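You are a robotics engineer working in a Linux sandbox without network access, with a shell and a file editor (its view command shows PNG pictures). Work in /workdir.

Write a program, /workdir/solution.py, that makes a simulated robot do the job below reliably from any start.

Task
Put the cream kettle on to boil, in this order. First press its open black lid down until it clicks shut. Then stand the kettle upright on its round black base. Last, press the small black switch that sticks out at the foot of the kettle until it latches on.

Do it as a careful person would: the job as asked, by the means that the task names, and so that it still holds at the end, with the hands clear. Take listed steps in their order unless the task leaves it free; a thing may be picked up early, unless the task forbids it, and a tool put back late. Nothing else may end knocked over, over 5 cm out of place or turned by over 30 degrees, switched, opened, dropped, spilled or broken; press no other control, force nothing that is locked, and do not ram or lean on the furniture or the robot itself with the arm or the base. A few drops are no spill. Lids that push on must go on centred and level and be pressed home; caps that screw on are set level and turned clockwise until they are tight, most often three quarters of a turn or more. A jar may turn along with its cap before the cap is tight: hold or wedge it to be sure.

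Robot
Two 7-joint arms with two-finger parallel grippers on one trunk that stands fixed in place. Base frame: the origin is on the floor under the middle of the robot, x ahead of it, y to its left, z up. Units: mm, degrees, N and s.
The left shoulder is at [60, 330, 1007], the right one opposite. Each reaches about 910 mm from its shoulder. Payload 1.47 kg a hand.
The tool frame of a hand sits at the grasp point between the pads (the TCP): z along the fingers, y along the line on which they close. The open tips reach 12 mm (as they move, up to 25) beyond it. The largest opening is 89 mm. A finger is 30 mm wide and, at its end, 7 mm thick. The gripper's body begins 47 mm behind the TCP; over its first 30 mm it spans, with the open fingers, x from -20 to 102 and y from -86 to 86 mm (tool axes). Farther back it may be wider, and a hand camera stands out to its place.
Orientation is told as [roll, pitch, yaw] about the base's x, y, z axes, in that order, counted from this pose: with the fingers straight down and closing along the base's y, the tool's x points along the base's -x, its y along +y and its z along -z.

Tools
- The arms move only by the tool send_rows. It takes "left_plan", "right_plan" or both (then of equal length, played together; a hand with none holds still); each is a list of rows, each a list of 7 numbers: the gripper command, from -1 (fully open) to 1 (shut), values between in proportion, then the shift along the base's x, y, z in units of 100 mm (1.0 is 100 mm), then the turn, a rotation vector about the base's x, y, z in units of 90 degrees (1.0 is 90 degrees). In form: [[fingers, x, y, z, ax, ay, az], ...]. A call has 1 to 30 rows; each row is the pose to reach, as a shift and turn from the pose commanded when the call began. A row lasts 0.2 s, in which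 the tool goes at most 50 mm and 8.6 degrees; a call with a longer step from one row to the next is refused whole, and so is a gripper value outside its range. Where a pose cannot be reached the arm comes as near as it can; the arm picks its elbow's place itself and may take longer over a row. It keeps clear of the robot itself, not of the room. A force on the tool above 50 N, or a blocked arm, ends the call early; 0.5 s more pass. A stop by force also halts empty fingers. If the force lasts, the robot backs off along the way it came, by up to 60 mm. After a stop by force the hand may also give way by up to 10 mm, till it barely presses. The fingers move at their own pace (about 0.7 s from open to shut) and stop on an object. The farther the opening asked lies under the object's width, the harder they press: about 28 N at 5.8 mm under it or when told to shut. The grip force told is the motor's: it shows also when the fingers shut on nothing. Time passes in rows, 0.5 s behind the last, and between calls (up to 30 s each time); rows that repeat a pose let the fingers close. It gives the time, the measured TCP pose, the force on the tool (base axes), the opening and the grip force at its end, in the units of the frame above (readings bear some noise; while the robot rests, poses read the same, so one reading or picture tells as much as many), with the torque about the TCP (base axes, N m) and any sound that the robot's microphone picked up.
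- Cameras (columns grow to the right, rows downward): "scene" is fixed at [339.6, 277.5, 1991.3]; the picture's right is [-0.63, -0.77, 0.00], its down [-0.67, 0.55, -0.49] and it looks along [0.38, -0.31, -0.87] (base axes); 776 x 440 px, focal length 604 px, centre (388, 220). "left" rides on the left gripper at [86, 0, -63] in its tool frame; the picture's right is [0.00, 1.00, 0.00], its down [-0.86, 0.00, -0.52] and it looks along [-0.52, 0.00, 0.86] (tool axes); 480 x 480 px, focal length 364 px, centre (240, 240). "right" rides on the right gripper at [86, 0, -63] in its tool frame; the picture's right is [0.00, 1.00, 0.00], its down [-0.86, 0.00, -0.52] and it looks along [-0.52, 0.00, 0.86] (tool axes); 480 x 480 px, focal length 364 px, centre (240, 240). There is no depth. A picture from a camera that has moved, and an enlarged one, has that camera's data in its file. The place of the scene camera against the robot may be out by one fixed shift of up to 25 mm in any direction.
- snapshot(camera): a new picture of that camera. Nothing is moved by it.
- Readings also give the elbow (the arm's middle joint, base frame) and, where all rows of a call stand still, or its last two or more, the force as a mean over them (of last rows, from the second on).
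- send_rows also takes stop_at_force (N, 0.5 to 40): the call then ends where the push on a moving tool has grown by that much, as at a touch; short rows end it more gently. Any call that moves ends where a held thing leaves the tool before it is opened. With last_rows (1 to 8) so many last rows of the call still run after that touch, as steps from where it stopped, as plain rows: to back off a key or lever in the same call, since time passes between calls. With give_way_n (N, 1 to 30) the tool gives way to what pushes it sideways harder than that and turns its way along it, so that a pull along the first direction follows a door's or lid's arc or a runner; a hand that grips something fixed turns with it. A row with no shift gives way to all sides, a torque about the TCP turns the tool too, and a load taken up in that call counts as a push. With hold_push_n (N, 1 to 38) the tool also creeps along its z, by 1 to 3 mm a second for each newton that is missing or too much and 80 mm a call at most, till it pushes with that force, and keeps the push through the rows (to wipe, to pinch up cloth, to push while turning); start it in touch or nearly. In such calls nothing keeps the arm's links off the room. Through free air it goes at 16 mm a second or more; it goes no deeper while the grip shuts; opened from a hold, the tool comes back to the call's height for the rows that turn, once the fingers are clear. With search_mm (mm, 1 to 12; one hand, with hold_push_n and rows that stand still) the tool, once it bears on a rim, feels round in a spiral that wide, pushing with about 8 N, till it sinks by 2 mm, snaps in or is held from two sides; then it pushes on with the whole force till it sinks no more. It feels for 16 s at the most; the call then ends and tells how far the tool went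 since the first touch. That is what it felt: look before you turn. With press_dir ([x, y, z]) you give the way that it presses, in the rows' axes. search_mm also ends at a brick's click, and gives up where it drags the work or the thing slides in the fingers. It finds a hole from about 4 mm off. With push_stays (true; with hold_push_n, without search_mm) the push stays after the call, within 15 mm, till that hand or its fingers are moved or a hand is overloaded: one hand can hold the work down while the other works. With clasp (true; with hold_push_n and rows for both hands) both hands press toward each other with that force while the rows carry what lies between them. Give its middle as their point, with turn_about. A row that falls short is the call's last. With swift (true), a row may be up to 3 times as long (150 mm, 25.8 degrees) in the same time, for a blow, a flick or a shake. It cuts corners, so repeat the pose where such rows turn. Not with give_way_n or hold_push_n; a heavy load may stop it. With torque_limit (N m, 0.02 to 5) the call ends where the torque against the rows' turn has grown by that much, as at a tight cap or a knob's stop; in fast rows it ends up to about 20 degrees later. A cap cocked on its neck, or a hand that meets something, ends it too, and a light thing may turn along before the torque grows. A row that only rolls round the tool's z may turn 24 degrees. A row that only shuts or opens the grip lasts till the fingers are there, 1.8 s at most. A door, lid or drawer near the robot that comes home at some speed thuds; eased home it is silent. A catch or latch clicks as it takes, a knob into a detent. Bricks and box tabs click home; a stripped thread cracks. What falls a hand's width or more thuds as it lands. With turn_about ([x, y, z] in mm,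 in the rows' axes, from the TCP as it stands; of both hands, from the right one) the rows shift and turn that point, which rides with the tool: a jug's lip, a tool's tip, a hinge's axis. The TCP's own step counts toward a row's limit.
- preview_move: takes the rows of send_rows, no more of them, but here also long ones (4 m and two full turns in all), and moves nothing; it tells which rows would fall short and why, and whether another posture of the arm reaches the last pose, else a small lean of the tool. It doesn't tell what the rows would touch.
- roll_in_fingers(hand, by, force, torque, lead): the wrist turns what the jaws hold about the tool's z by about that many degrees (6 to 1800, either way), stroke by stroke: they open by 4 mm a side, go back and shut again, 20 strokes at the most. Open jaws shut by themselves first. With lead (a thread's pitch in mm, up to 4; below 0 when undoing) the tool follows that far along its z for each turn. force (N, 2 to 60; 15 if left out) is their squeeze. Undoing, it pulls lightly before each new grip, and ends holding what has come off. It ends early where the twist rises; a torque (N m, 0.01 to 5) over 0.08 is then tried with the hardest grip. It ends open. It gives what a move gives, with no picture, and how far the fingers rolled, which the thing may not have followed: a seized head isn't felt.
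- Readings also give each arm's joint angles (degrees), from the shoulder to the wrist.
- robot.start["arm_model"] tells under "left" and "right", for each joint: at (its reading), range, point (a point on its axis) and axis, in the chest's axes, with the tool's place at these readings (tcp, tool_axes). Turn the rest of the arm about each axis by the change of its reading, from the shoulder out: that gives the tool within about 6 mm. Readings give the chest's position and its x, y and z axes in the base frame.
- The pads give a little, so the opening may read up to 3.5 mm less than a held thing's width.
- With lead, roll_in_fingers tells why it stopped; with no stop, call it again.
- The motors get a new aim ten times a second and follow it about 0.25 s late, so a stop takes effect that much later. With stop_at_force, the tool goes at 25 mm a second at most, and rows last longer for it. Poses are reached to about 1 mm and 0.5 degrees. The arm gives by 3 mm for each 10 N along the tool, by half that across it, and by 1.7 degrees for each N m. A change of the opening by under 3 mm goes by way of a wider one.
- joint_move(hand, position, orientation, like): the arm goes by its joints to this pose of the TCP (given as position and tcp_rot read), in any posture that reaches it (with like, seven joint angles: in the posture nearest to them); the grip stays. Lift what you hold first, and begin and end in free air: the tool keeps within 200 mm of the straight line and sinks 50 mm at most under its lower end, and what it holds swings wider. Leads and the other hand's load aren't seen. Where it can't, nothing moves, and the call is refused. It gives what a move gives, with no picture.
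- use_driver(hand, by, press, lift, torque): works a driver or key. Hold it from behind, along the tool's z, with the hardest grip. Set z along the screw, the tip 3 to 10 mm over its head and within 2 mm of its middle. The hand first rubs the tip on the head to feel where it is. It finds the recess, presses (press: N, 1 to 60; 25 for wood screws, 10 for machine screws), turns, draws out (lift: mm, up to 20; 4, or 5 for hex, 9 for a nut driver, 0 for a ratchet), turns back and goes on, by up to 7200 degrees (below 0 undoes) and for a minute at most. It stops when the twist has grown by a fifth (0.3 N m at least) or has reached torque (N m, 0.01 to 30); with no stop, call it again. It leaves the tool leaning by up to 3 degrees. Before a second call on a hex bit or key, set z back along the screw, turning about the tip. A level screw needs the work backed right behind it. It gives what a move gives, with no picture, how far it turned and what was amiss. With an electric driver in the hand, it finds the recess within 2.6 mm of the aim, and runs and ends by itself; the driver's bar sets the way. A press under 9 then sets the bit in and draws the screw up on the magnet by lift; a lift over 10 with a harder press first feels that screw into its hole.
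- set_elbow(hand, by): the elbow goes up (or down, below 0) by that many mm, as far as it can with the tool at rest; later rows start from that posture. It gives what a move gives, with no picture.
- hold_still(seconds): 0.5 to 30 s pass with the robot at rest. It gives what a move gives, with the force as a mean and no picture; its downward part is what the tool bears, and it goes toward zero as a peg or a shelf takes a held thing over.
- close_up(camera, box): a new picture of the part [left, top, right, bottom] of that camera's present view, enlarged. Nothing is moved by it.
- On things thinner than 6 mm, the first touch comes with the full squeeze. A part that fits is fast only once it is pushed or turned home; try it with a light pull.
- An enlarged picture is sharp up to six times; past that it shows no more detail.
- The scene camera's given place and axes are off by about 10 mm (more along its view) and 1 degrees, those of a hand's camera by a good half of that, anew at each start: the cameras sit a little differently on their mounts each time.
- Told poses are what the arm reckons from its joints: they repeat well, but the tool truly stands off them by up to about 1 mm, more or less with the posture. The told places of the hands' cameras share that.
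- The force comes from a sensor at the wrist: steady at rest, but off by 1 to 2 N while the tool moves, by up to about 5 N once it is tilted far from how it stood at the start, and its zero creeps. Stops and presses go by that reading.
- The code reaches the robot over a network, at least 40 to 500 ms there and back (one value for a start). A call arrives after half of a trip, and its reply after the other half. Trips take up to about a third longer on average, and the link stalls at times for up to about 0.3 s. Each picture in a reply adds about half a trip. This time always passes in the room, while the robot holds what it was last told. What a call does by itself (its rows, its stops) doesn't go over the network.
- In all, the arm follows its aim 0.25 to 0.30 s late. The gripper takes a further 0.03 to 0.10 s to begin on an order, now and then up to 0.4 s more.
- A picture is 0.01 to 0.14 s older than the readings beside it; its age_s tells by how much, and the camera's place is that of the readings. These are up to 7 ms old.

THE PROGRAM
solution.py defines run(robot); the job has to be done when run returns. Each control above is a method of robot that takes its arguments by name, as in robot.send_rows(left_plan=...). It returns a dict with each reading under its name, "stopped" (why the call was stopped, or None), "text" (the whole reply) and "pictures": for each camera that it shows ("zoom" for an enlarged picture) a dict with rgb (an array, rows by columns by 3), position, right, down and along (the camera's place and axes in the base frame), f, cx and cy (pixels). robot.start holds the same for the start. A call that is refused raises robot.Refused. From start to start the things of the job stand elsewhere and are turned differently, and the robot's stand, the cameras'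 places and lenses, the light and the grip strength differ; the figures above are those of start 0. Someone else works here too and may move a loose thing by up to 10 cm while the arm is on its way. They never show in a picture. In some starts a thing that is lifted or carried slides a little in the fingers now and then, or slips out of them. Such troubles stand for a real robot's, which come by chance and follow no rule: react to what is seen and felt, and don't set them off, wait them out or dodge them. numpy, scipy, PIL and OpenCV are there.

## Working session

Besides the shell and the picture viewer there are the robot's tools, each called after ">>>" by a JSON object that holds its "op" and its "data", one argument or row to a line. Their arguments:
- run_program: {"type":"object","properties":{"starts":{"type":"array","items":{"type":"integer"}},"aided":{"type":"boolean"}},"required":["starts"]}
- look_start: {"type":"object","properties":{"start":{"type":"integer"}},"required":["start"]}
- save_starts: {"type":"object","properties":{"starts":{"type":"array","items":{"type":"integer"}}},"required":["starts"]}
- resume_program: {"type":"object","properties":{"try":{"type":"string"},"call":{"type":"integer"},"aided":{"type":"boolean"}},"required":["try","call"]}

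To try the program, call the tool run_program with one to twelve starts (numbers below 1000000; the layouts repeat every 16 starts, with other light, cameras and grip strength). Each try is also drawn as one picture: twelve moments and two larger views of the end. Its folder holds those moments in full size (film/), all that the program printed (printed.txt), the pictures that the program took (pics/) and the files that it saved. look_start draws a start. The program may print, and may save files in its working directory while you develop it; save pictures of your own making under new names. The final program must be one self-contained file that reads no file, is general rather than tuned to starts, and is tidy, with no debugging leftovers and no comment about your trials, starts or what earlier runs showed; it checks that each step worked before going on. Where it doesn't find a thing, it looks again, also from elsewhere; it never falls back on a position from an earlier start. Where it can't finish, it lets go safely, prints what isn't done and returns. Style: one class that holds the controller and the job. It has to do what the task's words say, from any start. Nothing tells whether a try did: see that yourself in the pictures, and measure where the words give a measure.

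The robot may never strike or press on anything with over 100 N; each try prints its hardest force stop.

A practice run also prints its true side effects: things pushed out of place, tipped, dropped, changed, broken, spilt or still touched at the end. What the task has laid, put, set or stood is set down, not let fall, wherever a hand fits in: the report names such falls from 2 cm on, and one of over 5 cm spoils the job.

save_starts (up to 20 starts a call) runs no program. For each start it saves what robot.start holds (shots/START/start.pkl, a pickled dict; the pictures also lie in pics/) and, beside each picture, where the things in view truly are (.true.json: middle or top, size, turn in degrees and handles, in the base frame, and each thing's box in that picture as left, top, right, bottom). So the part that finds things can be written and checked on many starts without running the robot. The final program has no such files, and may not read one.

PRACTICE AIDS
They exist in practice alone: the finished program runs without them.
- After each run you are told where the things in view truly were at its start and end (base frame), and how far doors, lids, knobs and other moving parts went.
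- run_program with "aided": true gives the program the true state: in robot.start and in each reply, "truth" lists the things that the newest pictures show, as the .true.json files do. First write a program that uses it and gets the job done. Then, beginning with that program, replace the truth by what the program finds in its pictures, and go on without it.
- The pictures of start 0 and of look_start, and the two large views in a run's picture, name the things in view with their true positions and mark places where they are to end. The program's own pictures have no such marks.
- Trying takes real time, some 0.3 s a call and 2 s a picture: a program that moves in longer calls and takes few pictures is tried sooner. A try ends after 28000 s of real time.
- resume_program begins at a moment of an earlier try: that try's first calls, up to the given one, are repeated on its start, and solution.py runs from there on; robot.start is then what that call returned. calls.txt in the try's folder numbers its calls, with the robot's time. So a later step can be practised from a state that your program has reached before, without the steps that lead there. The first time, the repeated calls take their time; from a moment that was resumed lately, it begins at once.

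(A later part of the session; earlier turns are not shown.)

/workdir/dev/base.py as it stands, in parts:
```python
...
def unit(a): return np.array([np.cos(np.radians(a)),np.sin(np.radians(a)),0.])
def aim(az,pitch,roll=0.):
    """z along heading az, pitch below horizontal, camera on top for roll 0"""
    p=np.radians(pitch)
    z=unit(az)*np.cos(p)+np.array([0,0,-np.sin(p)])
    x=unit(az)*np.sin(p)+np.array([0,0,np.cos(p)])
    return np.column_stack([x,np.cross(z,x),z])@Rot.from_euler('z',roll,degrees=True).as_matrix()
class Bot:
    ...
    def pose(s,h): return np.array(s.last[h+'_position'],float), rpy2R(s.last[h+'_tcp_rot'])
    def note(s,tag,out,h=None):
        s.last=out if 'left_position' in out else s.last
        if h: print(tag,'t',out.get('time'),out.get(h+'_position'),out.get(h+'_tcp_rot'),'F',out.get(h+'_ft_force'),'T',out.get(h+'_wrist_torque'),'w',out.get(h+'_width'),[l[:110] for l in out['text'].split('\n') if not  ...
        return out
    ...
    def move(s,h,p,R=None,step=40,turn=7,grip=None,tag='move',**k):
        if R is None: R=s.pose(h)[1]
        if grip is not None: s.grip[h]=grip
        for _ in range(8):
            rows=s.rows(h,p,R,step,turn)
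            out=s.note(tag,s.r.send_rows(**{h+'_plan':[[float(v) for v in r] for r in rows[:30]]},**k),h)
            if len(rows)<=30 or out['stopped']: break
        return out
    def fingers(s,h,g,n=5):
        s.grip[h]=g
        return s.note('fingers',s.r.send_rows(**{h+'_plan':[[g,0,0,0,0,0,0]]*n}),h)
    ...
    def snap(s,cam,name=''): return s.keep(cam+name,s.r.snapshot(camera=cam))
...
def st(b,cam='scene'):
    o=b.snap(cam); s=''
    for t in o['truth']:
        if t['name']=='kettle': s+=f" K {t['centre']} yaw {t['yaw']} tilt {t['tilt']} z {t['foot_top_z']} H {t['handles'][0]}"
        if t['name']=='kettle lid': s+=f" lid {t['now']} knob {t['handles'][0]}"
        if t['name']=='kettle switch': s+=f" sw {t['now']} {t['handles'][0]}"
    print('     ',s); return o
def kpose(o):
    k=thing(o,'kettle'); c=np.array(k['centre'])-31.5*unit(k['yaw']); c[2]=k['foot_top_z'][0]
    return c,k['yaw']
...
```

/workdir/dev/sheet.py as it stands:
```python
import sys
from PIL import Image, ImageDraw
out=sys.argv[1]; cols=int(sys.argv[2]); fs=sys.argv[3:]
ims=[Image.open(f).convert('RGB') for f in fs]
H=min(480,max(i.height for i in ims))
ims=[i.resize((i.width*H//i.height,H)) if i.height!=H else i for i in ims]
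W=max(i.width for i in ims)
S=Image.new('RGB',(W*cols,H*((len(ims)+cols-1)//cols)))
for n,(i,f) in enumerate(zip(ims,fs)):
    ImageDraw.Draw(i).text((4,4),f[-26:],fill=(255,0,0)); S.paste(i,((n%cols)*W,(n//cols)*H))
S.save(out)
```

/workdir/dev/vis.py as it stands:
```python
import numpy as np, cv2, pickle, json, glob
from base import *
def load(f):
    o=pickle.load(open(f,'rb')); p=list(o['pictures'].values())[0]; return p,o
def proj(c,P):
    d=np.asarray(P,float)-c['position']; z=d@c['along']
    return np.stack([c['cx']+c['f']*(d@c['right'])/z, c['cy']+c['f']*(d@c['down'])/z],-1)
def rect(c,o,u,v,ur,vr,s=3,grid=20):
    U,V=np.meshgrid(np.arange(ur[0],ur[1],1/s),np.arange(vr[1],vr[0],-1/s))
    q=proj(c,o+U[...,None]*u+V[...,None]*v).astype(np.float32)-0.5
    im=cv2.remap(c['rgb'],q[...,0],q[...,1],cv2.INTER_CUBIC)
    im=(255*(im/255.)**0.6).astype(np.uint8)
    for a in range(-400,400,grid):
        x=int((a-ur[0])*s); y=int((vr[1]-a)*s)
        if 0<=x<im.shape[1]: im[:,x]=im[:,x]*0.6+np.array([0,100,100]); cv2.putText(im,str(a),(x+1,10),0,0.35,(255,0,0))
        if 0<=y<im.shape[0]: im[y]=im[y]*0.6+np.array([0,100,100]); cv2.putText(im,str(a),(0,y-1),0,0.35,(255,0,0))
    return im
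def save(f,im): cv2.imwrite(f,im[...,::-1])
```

```bash
cd /workdir; cat $(ls -d runs/* | tail -1)/printed.txt | cut -c1-200 | sed 's/ H .*//' | head -n -20
```

```text
jmove t 2.5 [620.2, 250.2, 1099.9] [-145.2, 90.0, -40.3] F [0.5, 0.7, -0.4] T [-0.04, -0.01, -0.1] w 88.7 []
fingers t 4.8 [295.0, -123.4, 1297.1] [0.1, -0.1, -0.1] F [0.4, 0.0, -0.1] T [0.0, 0.06, 0.0] w 0.0 []
[424, 426, 428, 430, 432, 434, 436, 438, 440, 442, 443, 447, 450]
jmove t 8.9 [463.5, -34.2, 1220.9] [-0.1, 59.7, -170.3] F [0.3, 0.0, 0.0] T [0.0, 0.02, 0.02] w 0.0 []
move t 10.8 [543.3, -34.1, 1201.0] [0.1, 60.4, -169.5] F [0.0, 0.0, -0.1] T [0.02, -0.01, 0.0] w 0.0 []
       lid 81.8 knob [587.0, -35.0, 1186.0] K [630.0, -41.0, 1008.0] yaw 172.0 tilt 0 z [910.0, 1106.0]
move t 13.7 [555.7, -36.3, 1198.8] [-0.3, 59.9, -170.4] F [-0.2, 0.2, 0.0] T [-0.01, -0.01, -0.02] w 0.0 []
       lid 81.8 knob [587.0, -35.0, 1186.0] K [630.0, -41.0, 1008.0] yaw 172.0 tilt 0 z [910.0, 1106.0]
move t 15.2 [557.4, -36.5, 1199.9] [-0.3, 59.9, -170.4] F [0.3, 0.1, 0.0] T [-0.01, 0.03, 0.0] w 0.0 []
       lid 81.8 knob [587.0, -35.0, 1186.0] K [630.0, -41.0, 1008.0] yaw 172.0 tilt 0 z [910.0, 1106.0]
move t 17.0 [562.7, -36.3, 1201.8] [0.5, 60.1, -169.5] F [-0.3, -0.2, 0.0] T [0.02, -0.04, 0.0] w 0.0 []
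       lid 79.5 knob [591.0, -36.0, 1186.0] K [630.0, -41.0, 1008.0] yaw 172.0 tilt 0 z [910.0, 1106.0]
move t 18.3 [564.7, -37.3, 1202.1] [0.5, 60.1, -169.5] F [0.1, 0.0, -0.1] T [0.01, -0.01, 0.0] w 0.0 []
       lid 78.2 knob [592.0, -36.0, 1186.0] K [630.0, -41.0, 1008.0] yaw 172.0 tilt 0 z [910.0, 1106.0]
move t 19.8 [568.0, -37.3, 1201.7] [-0.8, 59.8, -170.6] F [0.1, -0.1, 0.1] T [0.0, 0.03, 0.01] w 0.0 []
       lid 75.7 knob [596.0, -36.0, 1187.0] K [630.0, -41.0, 1008.0] yaw 172.0 tilt 0 z [910.0, 1106.0]
move t 21.3 [571.2, -38.9, 1203.3] [0.5, 60.1, -169.5] F [0.2, 0.1, -0.2] T [0.0, 0.0, 0.0] w 0.0 ['heard: click']
       lid -0.0 knob [674.0, -47.0, 1132.0] K [630.0, -41.0, 1008.0] yaw 172.0 tilt 0 z [910.0, 1106.0]
move t 23.6 [660.3, -50.0, 1181.3] [-0.1, 60.0, -170.2] F [0.0, 0.1, 0.1] T [0.0, 0.01, -0.01] w 0.0 []
move t 26.4 [659.8, -50.5, 1162.1] [-0.1, 60.1, -170.2] F [0.5, -0.1, 0.6] T [0.03, -0.03, 0.04] w 0.0 ['stopped in row 10 (right hand): the force on the tool changed by as much as was asked; the comm
       lid -0.0 knob [674.0, -47.0, 1132.0] K [630.0, -41.0, 1008.0] yaw 172.0 tilt 0 z [910.0, 1106.0]
move t 28.2 [660.3, -51.5, 1211.0] [-0.1, 60.0, -170.2] F [0.2, 0.0, -0.1] T [0.01, 0.01, 0.0] w 0.0 []
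       lid -0.0 knob [674.0, -47.0, 1132.0] K [630.0, -41.0, 1008.0] yaw 172.0 tilt 0 z [910.0, 1106.0]
move t 30.5 [432.8, -13.3, 1170.3] [0.5, 70.1, 172.8] F [0.4, -0.1, -0.1] T [0.01, 0.0, 0.01] w 62.3 []
move t 32.0 [474.1, -19.5, 1062.9] [0.3, 69.7, 172.0] F [0.4, 0.3, 0.1] T [-0.01, 0.02, -0.04] w 62.3 []
move t 33.9 [537.6, -26.8, 1040.7] [-0.7, 70.1, 171.5] F [0.4, 0.0, -0.2] T [-0.01, 0.0, 0.0] w 62.3 []
fingers t 36.2 [537.8, -27.2, 1040.6] [-0.4, 70.1, 171.7] F [0.4, 0.7, -0.3] T [-0.1, -0.04, -0.15] w 22.9 []
       lid -0.0 knob [674.0, -47.0, 1132.0] K [630.0, -41.0, 1008.0] yaw 172.0 tilt 0 z [910.0, 1106.0]
move t 37.6 [539.5, -28.4, 1047.2] [0.3, 69.3, 172.2] F [1.4, -0.1, -8.4] T [-0.06, 0.23, -0.14] w 22.9 []
       lid -0.0 knob [679.0, -47.0, 1134.0] K [631.0, -42.0, 1011.0] yaw 173.0 tilt 2 z [910.0, 1113.0]
move t 39.2 [537.9, -27.9, 1061.1] [0.0, 70.2, 171.9] F [1.0, -0.3, -8.6] T [-0.02, 0.27, -0.07] w 22.9 []
       lid -0.0 knob [684.0, -48.0, 1137.0] K [627.0, -41.0, 1018.0] yaw 173.0 tilt 6 z [909.0, 1127.0]
move t 40.7 [538.2, -28.4, 1076.7] [0.1, 70.2, 171.9] F [0.4, -0.3, -8.4] T [-0.06, 0.26, -0.11] w 22.3 []
       lid -0.0 knob [691.0, -49.0, 1140.0] K [624.0, -41.0, 1026.0] yaw 173.0 tilt 11 z [909.0, 1143.0]
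hold t 44.6 [538.0, -28.5, 1076.6] [0.0, 70.3, 171.8] F [0.0, -0.1, -7.2] T [-0.05, 0.24, -0.09] w 22.3 []
       lid -0.0 knob [690.0, -49.0, 1140.0] K [624.0, -41.0, 1026.0] yaw 173.0 tilt 11 z [909.0, 1143.0]
move t 47.3 [537.7, -27.9, 1041.3] [-0.4, 71.1, 172.2] F [-0.7, 0.6, -2.4] T [-0.16, -0.2, -0.03] w 22.9 []
       lid -0.0 knob [674.0, -47.0, 1132.0] K [630.0, -41.0, 1008.0] yaw 173.0 tilt 0 z [910.0, 1106.0]
fingers t 50.9 [537.8, -28.0, 1041.4] [-0.4, 71.1, 172.2] F [0.2, 0.1, 0.0] T [-0.01, 0.01, -0.02] w 62.3 []
       lid -0.0 knob [674.0, -47.0, 1132.0] K [630.0, -41.0, 1008.0] yaw 173.0 tilt 0 z [910.0, 1106.0]
move t 52.4 [474.2, -18.5, 1062.4] [0.2, 69.0, 172.1] F [0.1, 0.3, -0.1] T [-0.01, -0.01, -0.04] w 62.3 []
move t 53.2 [484.9, -23.0, 1097.2] [-0.4, 70.0, 172.6] F [0.2, 0.5, -0.2] T [-0.03, -0.03, -0.05] w 62.3 []
move t 55.2 [551.4, -31.7, 1072.2] [-0.4, 70.0, 172.6] F [0.3, 0.2, 0.2] T [-0.01, 0.03, -0.02] w 62.3 []
fingers t 57.5 [550.8, -31.4, 1072.2] [-0.4, 70.1, 172.6] F [0.4, 1.8, 0.2] T [-0.02, -0.06, 0.03] w 23.2 []
       lid -0.0 knob [674.0, -47.0, 1132.0] K [630.0, -42.0, 1008.0] yaw 173.0 tilt 0 z [910.0, 1106.0]
move t 59.0 [552.3, -32.2, 1080.1] [0.5, 69.7, 173.2] F [1.8, 0.1, -9.2] T [-0.03, 0.14, -0.09] w 23.2 []
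       lid -0.0 knob [677.0, -49.0, 1135.0] K [628.0, -42.0, 1012.0] yaw 173.0 tilt 2 z [910.0, 1115.0]
move t 60.5 [549.1, -30.2, 1095.3] [0.1, 70.1, 173.1] F [-0.1, 0.1, -7.3] T [0.0, 0.13, -0.07] w 23.6 []
       lid -0.0 knob [677.0, -47.0, 1138.0] K [617.0, -39.0, 1021.0] yaw 173.0 tilt 8 z [909.0, 1133.0]
move t 62.2 [551.3, -32.4, 1107.0] [0.5, 70.1, 173.4] F [1.0, -0.1, -9.2] T [-0.07, 0.11, -0.09] w 23.6 []
       lid -0.0 knob [681.0, -49.0, 1140.0] K [613.0, -40.0, 1028.0] yaw 173.0 tilt 12 z [909.0, 1147.0]
hold t 66.1 [551.3, -32.1, 1107.0] [0.6, 70.2, 173.4] F [1.1, -0.2, -9.2] T [-0.08, 0.11, -0.1] w 23.6 []
       lid -0.0 knob [681.0, -49.0, 1140.0] K [613.0, -40.0, 1028.0] yaw 173.0 tilt 12 z [909.0, 1147.0]
move t 68.6 [549.5, -30.8, 1073.5] [-0.8, 70.5, 172.6] F [-2.0, 0.5, -3.8] T [-0.03, -0.1, -0.04] w 23.6 []
       lid -0.0 knob [672.0, -47.0, 1132.0] K [628.0, -42.0, 1008.0] yaw 173.0 tilt 0 z [910.0, 1106.0]
```

```bash
cd /workdir; grep -n "30.5 s" runs/005_start5/calls.txt; cat > dev/x5.py <<'E'
def frame(z,y):
    z=z/np.linalg.norm(z); y=y-z*(y@z); y/=np.linalg.norm(y); return np.column_stack([np.cross(y,z),y,z])
def lift(b,h,g,R,cam,dzs=(8,16,30),op=-0.1):
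    b.fingers(h,1); st(b,cam); print('ff',b.last[h+'_finger_force'])
    for dz in dzs:
        b.move(h,g+dz*Z,R,step=5); st(b,cam)
    b.note('hold',b.r.hold_still(seconds=5),h); st(b,cam); b.snap(h)
    b.move(h,g,R,step=5); st(b,cam)
    b.fingers(h,op); o=st(b,cam); return kpose(o)
def run(robot):
    b=Bot(robot); h='right'
    c,yaw=kpose(b.snap('scene')); u=unit(yaw)
    b.grip[h]=-0.1
    for sk,r,deep in ((45,88,10),(65,86,5)):
        z=unit(yaw+180+sk); R=frame(z,-Z if 0 else Z)
        if R[:,0]@u<0: R=frame(z,-Z)
        g=c+r*u+182*Z-deep*z
        b.move(h,g-110*z+40*Z,R); b.move(h,g-80*z,R); b.snap(h); b.snap('left')
        b.move(h,g,R,step=5,stop_at_force=6); b.snap(h); g=b.pose(h)[0]
        c,yaw=lift(b,h,g,R,'left'); u=unit(yaw)
        b.move(h,g-80*z,R)
    b.move(h,c+230*u+230*Z,aim(yaw+180,10))
    R=aim(yaw+180,35); g=c+88*u+187*Z
    b.move(h,g-60*R[:,2],R); b.move(h,g,R,step=5,stop_at_force=6); g=b.pose(h)[0]
    c,yaw=lift(b,h,g,R,'left',(15,30,50,70,90))
E
cat dev/base.py dev/x5.py > solution.py
```

```text
23:23 30.5 s send_rows
```

>>> {"op": "resume_program", "data": {
  "try": "005_start5",
  "call": 23,
  "aided": true
}}

```text
start 5: the program ran to its end; ended at 124 s after 67 calls; force stops 0; side effects: none; picture: runs/006_start5/film.png
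truly, at the start (base frame, mm): kettle lid middle [608.0, -39.0, 1166.0], turned to 81.8 degrees (shut 0.0, open 82.0); kettle middle [630.0, -41.0, 1008.0], turned 172.0 degrees; kettle base top [967.0, -152.0, 927.0], turned -54.0 degrees; kettle switch middle [619.0, 58.0, 932.0], turned to 0.0 degrees (shut 0.0, open 14.0)
truly, at the end (base frame, mm): kettle lid middle [653.0, -39.0, 1109.0], turned to -0.0 degrees (shut 0.0, open 82.0); kettle middle [625.0, -34.0, 1008.0], turned 171.0 degrees; kettle base top [967.0, -152.0, 927.0], turned -54.0 degrees; kettle switch middle [616.0, 65.0, 932.0], turned to 0.0 degrees (shut 0.0, open 14.0); mug middle [600.0, -270.0, 957.0], turned 70.0 degrees
truly, parts that move: kettle lid turns from 0 (shut) to 82 (open) degrees: 81.8 at the start, -0 to 81.8 on the way, -0 at the end; kettle switch turns from 0 (shut) to 14 (open) degrees: 0 at the start, 0 to 0 on the way, 0 at the end; top sink unit drawer slides from 0 (shut) to 475 (open) mm: 0 at the start, 0 to 0 on the way, 0 at the end
5 [572.1, -24.8, 1096.6] [0.3, 55.1, 171.4] F [0.2, 0.4, -0.1] T [-0.04, 0.0, -0.06] w 49.3 []
fingers t 98.6 [572.1, -25.0, 1096.4] [0.3, 55.1, 171.4] F [0.0, -0.4, -0.2] T [0.16, -0.01, 0.1] w 23.9 []
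       lid -0.0 knob [671.0, -41.0, 1132.0] K [628.0, -34.0, 1008.0] yaw 171.0 tilt 0 z [910.0, 1106.0] H [535.0, -20.0, 1023.0] sw 0.0 [617.0, 69.0, 936.0]
ff 20.9
move t 100.4 [571.5, -24.7, 1111.5] [-0.3, 54.4, 170.6] F [0.2, 0.3, -9.6] T [-0.05, 0.3, -0.08] w 23.9 []
       lid -0.0 knob [675.0, -43.0, 1138.0] K [618.0, -33.0, 1019.0] yaw 171.0 tilt 7 z [909.0, 1130.0] H [528.0, -18.0, 1045.0] sw -0.0 [600.0, 73.0, 952.0]
move t 102.9 [572.3, -24.9, 1126.6] [0.2, 55.3, 170.9] F [0.5, 0.1, -11.8] T [-0.05, 0.31, -0.1] w 23.9 []
       lid -0.0 knob [680.0, -44.0, 1141.0] K [606.0, -31.0, 1032.0] yaw 171.0 tilt 15 z [909.0, 1155.0] H [521.0, -17.0, 1071.0] sw -0.0 [579.0, 75.0, 969.0]
move t 104.9 [572.5, -25.0, 1146.0] [-0.4, 55.2, 171.1] F [0.2, 0.3, -13.7] T [-0.02, 0.27, -0.06] w 23.9 []
       lid -0.0 knob [684.0, -43.0, 1140.0] K [589.0, -28.0, 1050.0] yaw 171.0 tilt 27 z [913.0, 1187.0] H [513.0, -16.0, 1106.0] sw -0.0 [549.0, 81.0, 998.0]
move t 107.0 [572.3, -24.2, 1167.1] [0.1, 55.0, 171.0] F [0.4, 0.4, -13.8] T [-0.04, 0.3, -0.09] w 23.9 []
       lid -0.0 knob [683.0, -43.0, 1162.0] K [588.0, -28.0, 1071.0] yaw 171.0 tilt 27 z [934.0, 1208.0] H [513.0, -15.0, 1127.0] sw -0.0 [549.0, 81.0, 1019.0]
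move t 108.8 [571.8, -25.4, 1186.7] [0.2, 54.9, 171.0] F [0.2, 0.1, -13.9] T [0.0, 0.28, -0.04] w 23.9 []
       lid -0.0 knob [683.0, -45.0, 1182.0] K [588.0, -29.0, 1091.0] yaw 171.0 tilt 27 z [954.0, 1228.0] H [513.0, -16.0, 1146.0] sw -0.0 [549.0, 79.0, 1038.0]
hold t 114.8 [571.9, -25.4, 1186.8] [0.1, 54.9, 171.0] F [0.3, 0.3, -14.0] T [0.01, 0.27, -0.06] w 23.9 []
       lid -0.0 knob [683.0, -45.0, 1182.0] K [588.0, -29.0, 1091.0] yaw 171.0 tilt 27 z [954.0, 1228.0] H [513.0, -17.0, 1146.0] sw -0.0 [549.0, 79.0, 1038.0]
move t 119.7 [571.1, -24.1, 1099.2] [-0.4, 54.8, 170.8] F [-0.6, 1.0, -7.3] T [0.05, 0.15, -0.04] w 23.9 []
       lid -0.0 knob [671.0, -40.0, 1133.0] K [625.0, -34.0, 1009.0] yaw 171.0 tilt 1 z [910.0, 1109.0] H [533.0, -19.0, 1026.0] sw 0.0 [614.0, 70.0, 937.0]
fingers t 123.5 [571.5, -24.9, 1098.9] [-0.3, 55.1, 170.8] F [0.3, 0.3, -0.1] T [-0.04, 0.02, -0.05] w 48.7 []
       lid -0.0 knob [669.0, -41.0, 1132.0] K [625.0, -34.0, 1008.0] yaw 171.0 tilt 0 z [910.0, 1106.0] H [533.0, -19.0, 1023.0] sw 0.0 [615.0, 70.0, 936.0]
```

```bash
cd /workdir; cat $(ls -d runs/* | tail -1)/printed.txt | cut -c1-200 | sed 's/ H .*//' | head -n -16
```

```text
move t 34.6 [478.6, -105.6, 1131.8] [90.0, 0.1, -53.3] F [0.4, 0.4, -0.5] T [0.05, -0.07, -0.02] w 49.3 []
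move t 35.7 [502.7, -87.2, 1091.5] [90.1, 0.2, -52.9] F [0.0, 0.1, 0.1] T [0.0, 0.0, -0.02] w 49.3 []
move t 40.0 [565.9, -39.0, 1092.2] [90.0, 0.2, -52.9] F [-0.2, 0.1, -0.1] T [0.01, -0.01, -0.04] w 49.3 []
fingers t 42.3 [566.0, -38.9, 1090.3] [89.6, -0.2, -53.0] F [1.3, -0.2, -3.6] T [-0.11, 0.15, -0.02] w 26.0 []
       lid -0.0 knob [672.0, -45.0, 1133.0] K [628.0, -37.0, 1009.0] yaw 170.0 tilt 1 z [910.0, 1108.0]
ff 20.9
move t 43.6 [565.2, -38.2, 1098.4] [89.2, 1.0, -52.9] F [0.1, -0.2, -13.1] T [0.0, 0.79, -0.02] w 26.4 []
       lid -0.0 knob [675.0, -43.0, 1136.0] K [623.0, -36.0, 1015.0] yaw 171.0 tilt 4 z [909.0, 1121.0]
move t 45.8 [566.0, -39.9, 1112.1] [91.1, -0.8, -53.1] F [0.5, 0.2, -14.0] T [0.03, 0.81, 0.02] w 30.1 []
       lid -0.0 knob [681.0, -39.0, 1140.0] K [617.0, -38.0, 1024.0] yaw 173.0 tilt 10 z [906.0, 1142.0]
move t 47.3 [566.4, -39.3, 1121.0] [89.3, 0.3, -53.0] F [0.1, 0.0, -6.1] T [0.0, 0.54, 0.0] w 30.7 []
       lid -0.0 knob [684.0, -38.0, 1140.0] K [612.0, -36.0, 1030.0] yaw 173.0 tilt 14 z [905.0, 1154.0]
hold t 53.2 [566.3, -39.1, 1121.2] [89.2, 0.3, -53.0] F [0.3, -0.1, -6.7] T [-0.03, 0.57, -0.02] w 30.7 []
       lid -0.0 knob [684.0, -37.0, 1140.0] K [612.0, -36.0, 1030.0] yaw 173.0 tilt 14 z [905.0, 1154.0]
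move t 55.6 [566.0, -39.3, 1093.5] [90.7, -0.4, -52.9] F [-0.2, 1.2, -1.3] T [-0.11, 0.16, 0.12] w 26.4 []
       lid -0.0 knob [676.0, -45.0, 1134.0] K [629.0, -35.0, 1011.0] yaw 169.0 tilt 2 z [909.0, 1113.0]
fingers t 58.5 [565.9, -38.8, 1093.5] [90.9, -0.4, -53.0] F [0.3, 0.1, -0.3] T [0.03, -0.04, 0.01] w 49.3 []
       lid -0.0 knob [673.0, -43.0, 1132.0] K [629.0, -35.0, 1008.0] yaw 170.0 tilt 0 z [910.0, 1106.0]
move t 60.2 [501.1, -86.8, 1091.6] [89.9, 0.0, -53.1] F [0.1, 0.2, -0.3] T [0.03, -0.04, -0.04] w 49.3 []
move t 61.5 [510.1, -119.4, 1132.7] [90.3, 0.1, -34.8] F [0.4, 0.0, -0.4] T [0.05, -0.04, 0.03] w 49.3 []
move t 62.6 [526.3, -96.2, 1091.7] [90.0, -0.2, -35.1] F [0.0, -0.1, 0.0] T [0.0, 0.0, 0.0] w 49.3 []
move t 67.1 [573.1, -29.2, 1091.4] [89.9, -0.2, -35.2] F [0.2, 0.1, -0.2] T [0.03, -0.02, -0.01] w 49.3 []
fingers t 69.4 [573.2, -29.1, 1089.9] [89.8, -0.4, -35.3] F [1.6, -0.4, -2.5] T [-0.1, -0.1, 0.01] w 26.4 []
       lid -0.0 knob [674.0, -43.0, 1133.0] K [629.0, -35.0, 1009.0] yaw 170.0 tilt 0 z [910.0, 1107.0]
ff 20.9
move t 70.8 [572.6, -28.8, 1097.5] [89.3, 1.5, -34.8] F [0.6, 0.1, -13.3] T [0.08, 0.76, -0.01] w 26.4 []
       lid -0.0 knob [675.0, -43.0, 1135.0] K [625.0, -33.0, 1014.0] yaw 170.0 tilt 3 z [909.0, 1118.0]
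move t 72.3 [573.6, -29.9, 1109.2] [90.5, -0.5, -35.0] F [0.3, 0.3, -14.0] T [0.1, 0.85, 0.0] w 28.5 []
       lid -0.0 knob [678.0, -45.0, 1144.0] K [624.0, -34.0, 1024.0] yaw 170.0 tilt 5 z [916.0, 1133.0]
move t 74.6 [572.2, -28.4, 1122.8] [90.3, -0.2, -34.9] F [0.5, 0.1, -13.9] T [0.06, 0.82, 0.03] w 29.1 []
       lid -0.0 knob [678.0, -44.0, 1155.0] K [621.0, -32.0, 1036.0] yaw 170.0 tilt 7 z [925.0, 1147.0]
hold t 80.5 [572.3, -28.6, 1123.2] [90.2, -0.3, -34.9] F [0.3, 0.1, -13.9] T [0.09, 0.83, 0.01] w 29.1 []
       lid -0.0 knob [678.0, -44.0, 1155.0] K [621.0, -32.0, 1037.0] yaw 170.0 tilt 7 z [925.0, 1148.0]
move t 83.3 [573.1, -29.4, 1092.1] [90.3, -0.6, -34.9] F [0.2, 0.4, -10.3] T [0.04, 0.47, 0.1] w 26.7 []
       lid -0.0 knob [675.0, -42.0, 1133.0] K [628.0, -34.0, 1010.0] yaw 171.0 tilt 1 z [910.0, 1110.0]
fingers t 86.4 [573.1, -29.5, 1092.2] [90.1, -0.1, -34.9] F [0.4, -0.1, -0.1] T [0.02, -0.01, 0.03] w 49.3 []
       lid -0.0 knob [671.0, -41.0, 1132.0] K [628.0, -34.0, 1008.0] yaw 171.0 tilt 0 z [910.0, 1106.0]
move t 87.7 [527.7, -94.4, 1090.7] [90.0, -0.1, -35.3] F [0.6, 0.3, -0.1] T [0.02, -0.02, 0.05] w 49.3 []
move t 91.6 [431.7, -3.4, 1139.7] [-0.7, 80.2, 170.2] F [0.2, 0.2, -0.1] T [-0.01, -0.01, -0.05] w 49.3 []
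move t 93.2 [524.1, -17.5, 1132.1] [0.3, 55.0, 171.4] F [0.2, 0.3, -0.2] T [-0.03, 0.0, -0.05] w 49.3 []
move t 96.5 [572.1, -24.8, 1096.6] [0.3, 55.1, 171.4] F [0.2, 0.4, -0.1] T [-0.04, 0.0, -0.06] w 49.3 []
fingers t 98.6 [572.1, -25.0, 1096.4] [0.3, 55.1, 171.4] F [0.0, -0.4, -0.2] T [0.16, -0.01, 0.1] w 23.9 []
       lid -0.0 knob [671.0, -41.0, 1132.0] K [628.0, -34.0, 1008.0] yaw 171.0 tilt 0 z [910.0, 1106.0]
ff 20.9
```

```bash
cd /workdir; cat > dev/x6.py <<'E'
def straddle(c,yaw,skew,pitch,psi,zg=120,deep=8):
    az=yaw+180+skew; A=aim(az,pitch); z=A[:,2]; m=A[:,0]; n=np.cross(z,m); u=unit(yaw)
    if n@u<0: n=-n
    p=np.radians(psi); e=np.sin(p)*n+np.cos(p)*m
    return c+124.5*u+zg*Z+deep*z, np.column_stack([e,np.cross(z,e),z])
def cmd(w): return float(np.clip(1-2*w/88.8,-1,1))
def run(robot):
    b=Bot(robot); h='right'
    c,yaw=kpose(b.snap('scene')); u=unit(yaw)
    b.move('left',[600,290,1160],aim(-85,0))
    b.move(h,c+230*u+260*Z-150*unit(90),aim(30,20))
    for sk,pitch,psi,under in ((75,20,42,4),(65,20,42,4),(75,20,50,3)):
        g,R=straddle(c,yaw,sk,pitch,psi,zg=118 if psi<45 else 110); z=R[:,2]
        w=(23+30*np.sin(np.radians(psi)))/np.cos(np.radians(psi)); print('w',w)
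        b.move(h,g-90*z,R,grip=cmd(min(w+22,88))); b.snap(h); b.snap('left')
        b.move(h,g,R,step=5,stop_at_force=6); b.snap(h); g=b.pose(h)[0]
        for ww in (w+4,w,w-under):
            b.fingers(h,cmd(ww)); print('ff',b.last[h+'_finger_force'])
        st(b,'left')
        for dz in (8,16,30):
            b.move(h,g+dz*Z,R,step=5); st(b,'left')
        b.note('hold',b.r.hold_still(seconds=5),h); st(b,'left'); b.snap(h); print('ff',b.last[h+'_finger_force'])
        b.move(h,g+30*Z+[100,0,0],R,step=25); st(b,'left'); b.move(h,g+30*Z,R,step=25); st(b,'left')
        b.move(h,g,R,step=5); st(b,'left')
        b.fingers(h,cmd(min(w+22,88))); c,yaw=kpose(st(b,'left'))
        b.move(h,g-90*z,R)
E
cat dev/base.py dev/x6.py > solution.py
```

```text
(no output)
```

>>> {"op": "resume_program", "data": {
  "try": "005_start5",
  "call": 23,
  "aided": true
}}

```text
start 5: the program ran to its end; ended at 147 s after 84 calls; force stops 0; side effects: none; picture: runs/007_start5/film.png
truly, at the start (base frame, mm): kettle lid middle [608.0, -39.0, 1166.0], turned to 81.8 degrees (shut 0.0, open 82.0); kettle middle [630.0, -41.0, 1008.0], turned 172.0 degrees; kettle base top [967.0, -152.0, 927.0], turned -54.0 degrees; kettle switch middle [619.0, 58.0, 932.0], turned to 0.0 degrees (shut 0.0, open 14.0)
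truly, at the end (base frame, mm): kettle lid middle [645.0, -73.0, 1109.0], turned to -0.0 degrees (shut 0.0, open 82.0); kettle middle [620.0, -60.0, 1008.0], turned 153.0 degrees; kettle base top [967.0, -152.0, 927.0], turned -54.0 degrees; kettle switch middle [643.0, 37.0, 932.0], turned to 0.0 degrees (shut 0.0, open 14.0); mug middle [600.0, -270.0, 957.0], turned 70.0 degrees
truly, parts that move: kettle lid turns from 0 (shut) to 82 (open) degrees: 81.8 at the start, -0 to 81.8 on the way, -0 at the end; kettle switch turns from 0 (shut) to 14 (open) degrees: 0 at the start, 0 to 0 on the way, 0 at the end; top sink unit drawer slides from 0 (shut) to 475 (open) mm: 0 at the start, 0 to 0 on the way, 0 at the end; second sink unit drawer slides from 0 (shut) to 475 (open) mm: 0 at the start, 0 to 0 on the way, 0 at the end
ingers t 123.2 [540.5, -12.5, 1016.3] [63.9, 39.0, -54.2] F [-2.1, 1.2, 0.0] T [0.62, 0.9, -0.02] w 71.9 []
ff 10.5
       lid -0.0 knob [659.0, -73.0, 1134.0] K [621.0, -56.0, 1009.0] yaw 156.0 tilt 1 z [908.0, 1109.0] H [536.0, -17.0, 1022.0] sw 0.0 [640.0, 46.0, 936.0]
move t 125.0 [540.5, -13.7, 1023.1] [64.6, 36.2, -54.0] F [0.5, 0.2, -14.0] T [0.82, 1.23, 0.0] w 71.9 []
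       lid -0.0 knob [654.0, -73.0, 1146.0] K [620.0, -61.0, 1019.0] yaw 153.0 tilt 4 z [911.0, 1127.0] H [536.0, -18.0, 1028.0] sw 0.0 [645.0, 36.0, 942.0]
move t 127.1 [542.0, -14.2, 1035.2] [65.2, 36.1, -53.5] F [0.2, 0.5, -14.0] T [0.83, 1.24, -0.03] w 71.9 []
       lid -0.0 knob [654.0, -79.0, 1158.0] K [620.0, -66.0, 1031.0] yaw 150.0 tilt 4 z [923.0, 1139.0] H [538.0, -19.0, 1040.0] sw 0.0 [649.0, 30.0, 953.0]
move t 128.7 [541.3, -13.0, 1046.3] [64.4, 37.2, -54.2] F [0.7, 0.2, -14.1] T [0.86, 1.24, 0.02] w 71.9 []
       lid -0.0 knob [655.0, -79.0, 1166.0] K [618.0, -64.0, 1040.0] yaw 150.0 tilt 3 z [935.0, 1146.0] H [537.0, -17.0, 1051.0] sw 0.0 [647.0, 33.0, 963.0]
hold t 134.7 [541.6, -12.8, 1046.3] [64.4, 37.3, -54.1] F [0.6, 0.1, -14.0] T [0.84, 1.26, 0.05] w 71.9 []
       lid -0.0 knob [655.0, -79.0, 1166.0] K [619.0, -64.0, 1040.0] yaw 150.0 tilt 3 z [935.0, 1146.0] H [537.0, -17.0, 1052.0] sw 0.0 [647.0, 33.0, 963.0]
ff 11.1
move t 136.8 [641.9, -13.5, 1047.0] [64.2, 37.2, -54.3] F [0.4, 0.3, -13.4] T [0.7, 1.31, 0.04] w 71.9 []
       lid -0.0 knob [759.0, -74.0, 1162.0] K [721.0, -62.0, 1036.0] yaw 153.0 tilt 4 z [929.0, 1142.0] H [637.0, -19.0, 1047.0] sw 0.0 [744.0, 34.0, 957.0]
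move t 138.7 [541.2, -14.4, 1047.6] [65.1, 37.0, -54.0] F [0.3, 0.0, -14.0] T [0.82, 1.23, 0.02] w 71.9 []
       lid -0.0 knob [656.0, -75.0, 1162.0] K [619.0, -63.0, 1036.0] yaw 152.0 tilt 4 z [929.0, 1142.0] H [536.0, -18.0, 1047.0] sw 0.0 [644.0, 33.0, 957.0]
move t 141.0 [541.2, -12.8, 1020.8] [65.7, 36.6, -53.5] F [-2.0, -0.3, -3.4] T [0.7, 0.68, -0.06] w 71.9 []
       lid -0.0 knob [656.0, -72.0, 1138.0] K [621.0, -60.0, 1011.0] yaw 154.0 tilt 4 z [904.0, 1118.0] H [537.0, -18.0, 1021.0] sw 0.0 [644.0, 38.0, 934.0]
fingers t 145.0 [539.4, -13.5, 1018.9] [65.1, 37.4, -53.5] F [0.4, 0.1, -0.1] T [0.01, 0.01, 0.04] w 88.0 []
       lid -0.0 knob [660.0, -80.0, 1132.0] K [620.0, -60.0, 1008.0] yaw 153.0 tilt 0 z [910.0, 1106.0] H [537.0, -17.0, 1023.0] sw 0.0 [642.0, 42.0, 936.0]
move t 146.6 [490.4, -78.7, 1045.1] [64.6, 37.0, -54.0] F [0.6, 0.4, -0.5] T [0.03, 0.0, 0.05] w 87.7 []
```

```bash
cd /workdir; cat $(ls -d runs/* | tail -1)/printed.txt | cut -c1-200 | sed 's/ H .*//;s/lid.*K /K /' | head -n -16
```

```text
move t 31.9 [599.7, 290.2, 1159.9] [40.9, 90.0, 135.8] F [0.7, 0.5, 0.2] T [0.03, 0.01, -0.11] w 88.7 []
move t 33.9 [433.9, -163.2, 1168.5] [-0.5, 69.9, -150.6] F [0.4, -0.1, -0.1] T [0.0, 0.02, 0.02] w 88.7 []
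w 57.96167410988185
move t 36.8 [507.0, -99.5, 1057.0] [61.9, 44.3, -43.6] F [0.2, -0.2, 0.0] T [0.01, 0.01, 0.03] w 80.0 []
move t 41.7 [541.1, -20.6, 1025.5] [61.2, 44.1, -44.1] F [0.2, -0.2, -0.1] T [0.03, 0.0, 0.03] w 80.0 []
fingers t 43.8 [541.7, -21.1, 1025.9] [61.1, 44.3, -44.2] F [2.3, -1.2, 1.4] T [0.05, 0.11, 0.02] w 62.9 []
ff 2.0
fingers t 45.7 [540.9, -20.9, 1025.8] [60.7, 45.3, -44.0] F [1.8, -0.5, 1.1] T [0.23, 0.52, 0.07] w 60.5 []
ff 8.2
fingers t 47.6 [540.2, -20.0, 1025.0] [59.5, 45.8, -45.1] F [-1.6, 1.0, 0.0] T [0.26, 1.07, 0.05] w 59.2 []
ff 16.2
       K [628.0, -41.0, 1008.0] yaw 171.0 tilt 1 z [909.0, 1108.0]
move t 49.5 [542.7, -21.4, 1028.4] [61.2, 45.2, -44.1] F [0.1, -0.1, -13.9] T [0.52, 1.39, 0.02] w 59.5 []
       K [629.0, -51.0, 1011.0] yaw 166.0 tilt 3 z [908.0, 1114.0]
move t 51.0 [540.6, -21.5, 1044.3] [62.6, 42.6, -43.0] F [0.1, -0.4, -13.9] T [0.53, 1.44, 0.01] w 59.5 []
       K [628.0, -51.0, 1032.0] yaw 166.0 tilt 5 z [923.0, 1140.0]
move t 53.3 [540.7, -19.6, 1059.2] [61.9, 43.5, -43.2] F [0.1, -0.3, -13.5] T [0.47, 1.39, 0.01] w 59.5 []
       K [628.0, -49.0, 1044.0] yaw 167.0 tilt 4 z [938.0, 1151.0]
hold t 59.2 [540.6, -19.6, 1059.0] [61.9, 43.5, -43.2] F [0.4, 0.0, -13.9] T [0.47, 1.43, 0.04] w 59.5 []
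       K [627.0, -49.0, 1044.0] yaw 167.0 tilt 4 z [938.0, 1151.0]
ff 13.2
move t 62.1 [641.8, -21.3, 1053.7] [61.0, 44.3, -44.2] F [-0.1, -0.1, -16.1] T [0.56, 1.63, 0.04] w 59.5 []
       K [729.0, -45.0, 1032.0] yaw 170.0 tilt 5 z [927.0, 1137.0]
move t 64.9 [540.2, -19.2, 1057.4] [61.4, 44.3, -44.1] F [0.4, -0.1, -13.8] T [0.35, 1.43, 0.04] w 58.9 []
       K [628.0, -40.0, 1034.0] yaw 172.0 tilt 5 z [927.0, 1140.0]
move t 67.2 [540.8, -20.6, 1031.9] [63.8, 43.2, -42.1] F [-0.8, -1.9, -1.0] T [0.43, 0.61, -0.06] w 58.9 []
       K [629.0, -39.0, 1012.0] yaw 173.0 tilt 5 z [903.0, 1121.0]
fingers t 71.5 [540.4, -22.5, 1028.1] [62.4, 44.1, -43.1] F [0.3, 0.1, -0.1] T [0.01, 0.0, 0.02] w 80.3 []
       K [628.0, -42.0, 1008.0] yaw 168.0 tilt 0 z [910.0, 1106.0]
move t 73.2 [508.6, -97.7, 1052.7] [61.3, 44.5, -44.0] F [0.3, 0.1, -0.2] T [0.02, 0.0, 0.01] w 80.3 []
w 57.96167410988185
move t 74.3 [491.4, -83.6, 1056.7] [61.3, 44.4, -57.8] F [0.2, 0.3, 0.0] T [0.0, 0.01, 0.0] w 80.3 []
move t 79.0 [541.6, -16.7, 1025.5] [61.4, 44.4, -57.7] F [0.0, 0.1, 0.0] T [0.0, 0.0, -0.01] w 80.3 []
fingers t 81.7 [541.7, -17.1, 1024.6] [61.1, 44.2, -57.8] F [0.3, -0.4, -0.4] T [0.04, 0.06, 0.01] w 62.9 []
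ff 0.3
fingers t 83.6 [541.4, -16.1, 1024.8] [61.0, 45.4, -57.9] F [-0.5, -0.7, -0.1] T [0.33, 0.63, 0.07] w 60.8 []
ff 9.2
fingers t 85.3 [540.9, -16.2, 1025.1] [60.3, 45.8, -58.4] F [-1.7, 1.6, 1.0] T [0.5, 0.88, 0.04] w 59.2 []
ff 17.6
       K [627.0, -41.0, 1008.0] yaw 168.0 tilt 0 z [910.0, 1107.0]
move t 87.2 [541.9, -16.6, 1029.1] [60.7, 44.5, -58.5] F [0.6, 0.0, -12.9] T [0.66, 1.17, 0.02] w 58.9 []
       K [625.0, -54.0, 1013.0] yaw 160.0 tilt 4 z [908.0, 1117.0]
move t 89.0 [540.6, -16.4, 1043.6] [62.7, 42.9, -56.8] F [0.6, 0.1, -13.9] T [0.67, 1.35, 0.05] w 59.5 []
       K [623.0, -57.0, 1030.0] yaw 159.0 tilt 5 z [921.0, 1138.0]
move t 91.4 [542.8, -17.7, 1057.4] [61.8, 43.7, -57.7] F [0.4, 0.0, -13.9] T [0.66, 1.36, 0.04] w 60.1 []
       K [625.0, -57.0, 1041.0] yaw 159.0 tilt 5 z [935.0, 1147.0]
hold t 97.3 [542.7, -17.6, 1057.4] [61.9, 43.7, -57.7] F [0.2, 0.2, -13.9] T [0.65, 1.32, -0.02] w 60.1 []
       K [625.0, -57.0, 1041.0] yaw 159.0 tilt 5 z [935.0, 1147.0]
ff 14.6
move t 100.8 [642.3, -17.2, 1055.5] [61.3, 44.3, -57.9] F [0.1, 0.2, -13.8] T [0.64, 1.32, -0.02] w 60.1 []
       K [724.0, -57.0, 1038.0] yaw 159.0 tilt 5 z [933.0, 1143.0]
move t 103.5 [541.0, -16.1, 1055.7] [61.3, 44.3, -57.7] F [0.2, 0.0, -13.6] T [0.6, 1.35, -0.01] w 60.1 []
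       K [623.0, -54.0, 1038.0] yaw 160.0 tilt 5 z [933.0, 1143.0]
move t 105.8 [542.4, -17.0, 1029.2] [62.7, 43.9, -56.9] F [-0.5, -0.4, -8.4] T [0.62, 0.87, -0.06] w 59.5 []
       K [625.0, -54.0, 1013.0] yaw 160.0 tilt 5 z [906.0, 1119.0]
fingers t 110.0 [540.5, -17.1, 1025.9] [62.2, 44.4, -57.4] F [0.3, 0.3, 0.3] T [-0.03, 0.04, 0.01] w 80.0 []
       K [622.0, -56.0, 1008.0] yaw 157.0 tilt 0 z [910.0, 1106.0]
move t 111.6 [491.9, -84.1, 1056.5] [61.1, 44.2, -58.0] F [0.4, 0.3, 0.0] T [0.0, 0.03, 0.0] w 80.0 []
w 71.53425579561576
move t 112.7 [489.0, -80.5, 1047.8] [64.7, 37.1, -54.2] F [0.6, -0.1, 0.0] T [0.01, 0.02, 0.06] w 88.0 []
move t 117.5 [541.3, -13.4, 1016.8] [64.6, 37.2, -53.9] F [0.5, 0.4, 0.0] T [-0.02, 0.01, 0.0] w 88.0 []
fingers t 119.7 [541.2, -14.1, 1017.0] [64.2, 38.0, -54.2] F [2.3, -1.2, -0.1] T [0.18, 0.32, 0.02] w 76.9 []
ff 5.1
fingers t 121.5 [541.1, -12.9, 1016.3] [64.1, 38.9, -54.2] F [-1.4, 0.2, 0.0] T [0.54, 0.94, 0.04] w 74.7 []
ff 10.6
fingers t 123.2 [540.5, -12.5, 1016.3] [63.9, 39.0, -54.2] F [-2.1, 1.2, 0.0] T [0.62, 0.9, -0.02] w 71.9 []
ff 10.5
       K [621.0, -56.0, 1009.0] yaw 156.0 tilt 1 z [908.0, 1109.0]
move t 125.0 [540.5, -13.7, 1023.1] [64.6, 36.2, -54.0] F [0.5, 0.2, -14.0] T [0.82, 1.23, 0.0] w 71.9 []
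       K [620.0, -61.0, 1019.0] yaw 153.0 tilt 4 z [911.0, 1127.0]
```

```bash
cd /workdir; cat >> dev/vis.py <<'E'
def truth_pose(o):
    """6-dof pose of the kettle from the truth's points"""
    T={t['name']:t for t in o['truth']}
    A=[];B=[]
    if 'kettle' in T: A+=[[31.5,0,98],[124.2,0,113]]; B+=[T['kettle']['centre'],T['kettle']['handles'][0]]
    if 'kettle lid' in T: A+=[[61,0,199]]; B+=[T['kettle lid']['pivot']]
    if 'kettle switch' in T: A+=[[36,-62.4,22]]; B+=[T['kettle switch']['pivot']]
    if 'kettle lid' in T and T['kettle lid']['now']<0.5: A+=[[-12.5,0,222]]; B+=[T['kettle lid']['handles'][0]]
    A=np.array(A,float);B=np.array(B,float)
    R=Rot.align_vectors(B-B.mean(0),A-A.mean(0))[0]
    return B.mean(0)-R.apply(A.mean(0)),R
E
cd dev; python3 - <<'E'
from vis import *
for f in sorted(glob.glob('../runs/007_start5/k_*left.pkl')):
    p,o=load(f); c,R=truth_pose(o); print(f[-14:],o['reading']['time'],c.round(1),R.as_euler('ZYX',degrees=True).round(1))
E
cd ..; ls runs/007_start5/pics | grep png | tr '\n' ' '
```

```text
/k_02_left.pkl 36.8 [661.1 -44.7 910. ] [ 1.725e+02  0.000e+00 -1.000e-01]
/k_04_left.pkl 47.6 [660.1 -46.3 910.5] [171.1   0.6   0. ]
/k_05_left.pkl 49.5 [659.3 -63.2 913.5] [166.4   0.6   2.8]
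/k_06_left.pkl 51.0 [663.1 -64.7 936.3] [166.4   3.8   3. ]
/k_07_left.pkl 53.3 [660.8 -61.4 947.9] [166.7   2.4   2.9]
/k_08_left.pkl 59.2 [660.4 -61.5 947.9] [166.6   2.3   2.9]
/k_10_left.pkl 62.1 [760.3 -58.3 935.1] [170.    1.    4.4]
/k_11_left.pkl 64.9 [659.8 -52.9 936.8] [172.3   1.1   5.2]
/k_12_left.pkl 67.2 [665.4 -49.9 916.6] [172.9   3.5   3.7]
/k_13_left.pkl 71.5 [658.7 -47.7 909.9] [ 1.686e+02 -1.000e-01  1.000e-01]
/k_15_left.pkl 74.3 [658.7 -47.7 909.9] [ 1.686e+02 -1.000e-01  1.000e-01]
/k_17_left.pkl 85.3 [658.4 -48.  910.5] [1.676e+02 3.000e-01 1.000e-01]
/k_18_left.pkl 87.2 [652.7 -72.4 915.6] [159.8   0.7   4.4]
/k_19_left.pkl 89.0 [652.7 -77.1 933.6] [158.5   2.4   4.8]
/k_20_left.pkl 91.4 [652.5 -76.7 944.1] [158.7   0.9   4.7]
/k_21_left.pkl 97.3 [652.8 -76.7 944. ] [158.7   1.1   4.7]
/k_23_left.pkl 100.8 [750.  -76.  940.5] [1.586e+02 1.000e-01 5.100e+00]
/k_24_left.pkl 103.5 [649.7 -73.6 940.7] [159.3   0.3   5.2]
/k_25_left.pkl 105.8 [653.9 -72.5 916. ] [159.9   1.3   4.2]
/k_26_left.pkl 110.0 [650.6 -68.3 909.8] [ 1.57e+02 -2.00e-01 -1.00e-01]
/k_28_left.pkl 112.7 [650.6 -68.3 909.8] [ 1.57e+02 -2.00e-01 -1.00e-01]
/k_30_left.pkl 123.2 [651.  -70.2 911.5] [155.4   1.2   0.3]
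/k_31_left.pkl 125.0 [651.8 -81.1 923.6] [153.2   3.8   2.1]
/k_32_left.pkl 127.1 [650.4 -87.6 935.4] [150.7   3.7   2.4]
/k_33_left.pkl 128.7 [647.1 -85.2 943.8] [150.2   2.4   2.4]
/k_34_left.pkl 134.7 [647.2 -85.  943.9] [150.2   2.4   2.4]
/k_36_left.pkl 136.8 [749.8 -83.2 939.4] [153.1   2.4   3.2]
/k_37_left.pkl 138.7 [647.6 -84.4 939.5] [152.    2.5   3.2]
/k_38_left.pkl 141.0 [652.3 -79.5 915.1] [153.8   3.3   2.3]
/k_39_left.pkl 145.0 [648. -74. 910.] [152.8   0.   -0. ]
030_scene.png 035_right.png 036_left.png 038_right.png 044_left.png 046_left.png 048_left.png 051_left.png 054_left.png 055_right.png 057_left.png 060_left.png 062_left.png 065_left.png 068_right.png 069_left.png 072_right.png 077_left.png 079_left.png 081_left.png 084_left.png 087_left.png 088_right.png 090_left.png 093_left.png 095_left.png 098_left.png 101_right.png 102_left.png 105_right.png 109_left.png 112_left.png 114_left.png 116_left.png 119_left.png 120_right.png 122_left.png 124_left.png 126_left.png 129_left.png 
```

```bash
cd /workdir; P=runs/007_start5/pics; python3 dev/sheet.py pics/a.png 3 $P/035_right.png $P/038_right.png $P/055_right.png $P/036_left.png $P/054_left.png $P/119_left.png
```

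```text
(no output)
```

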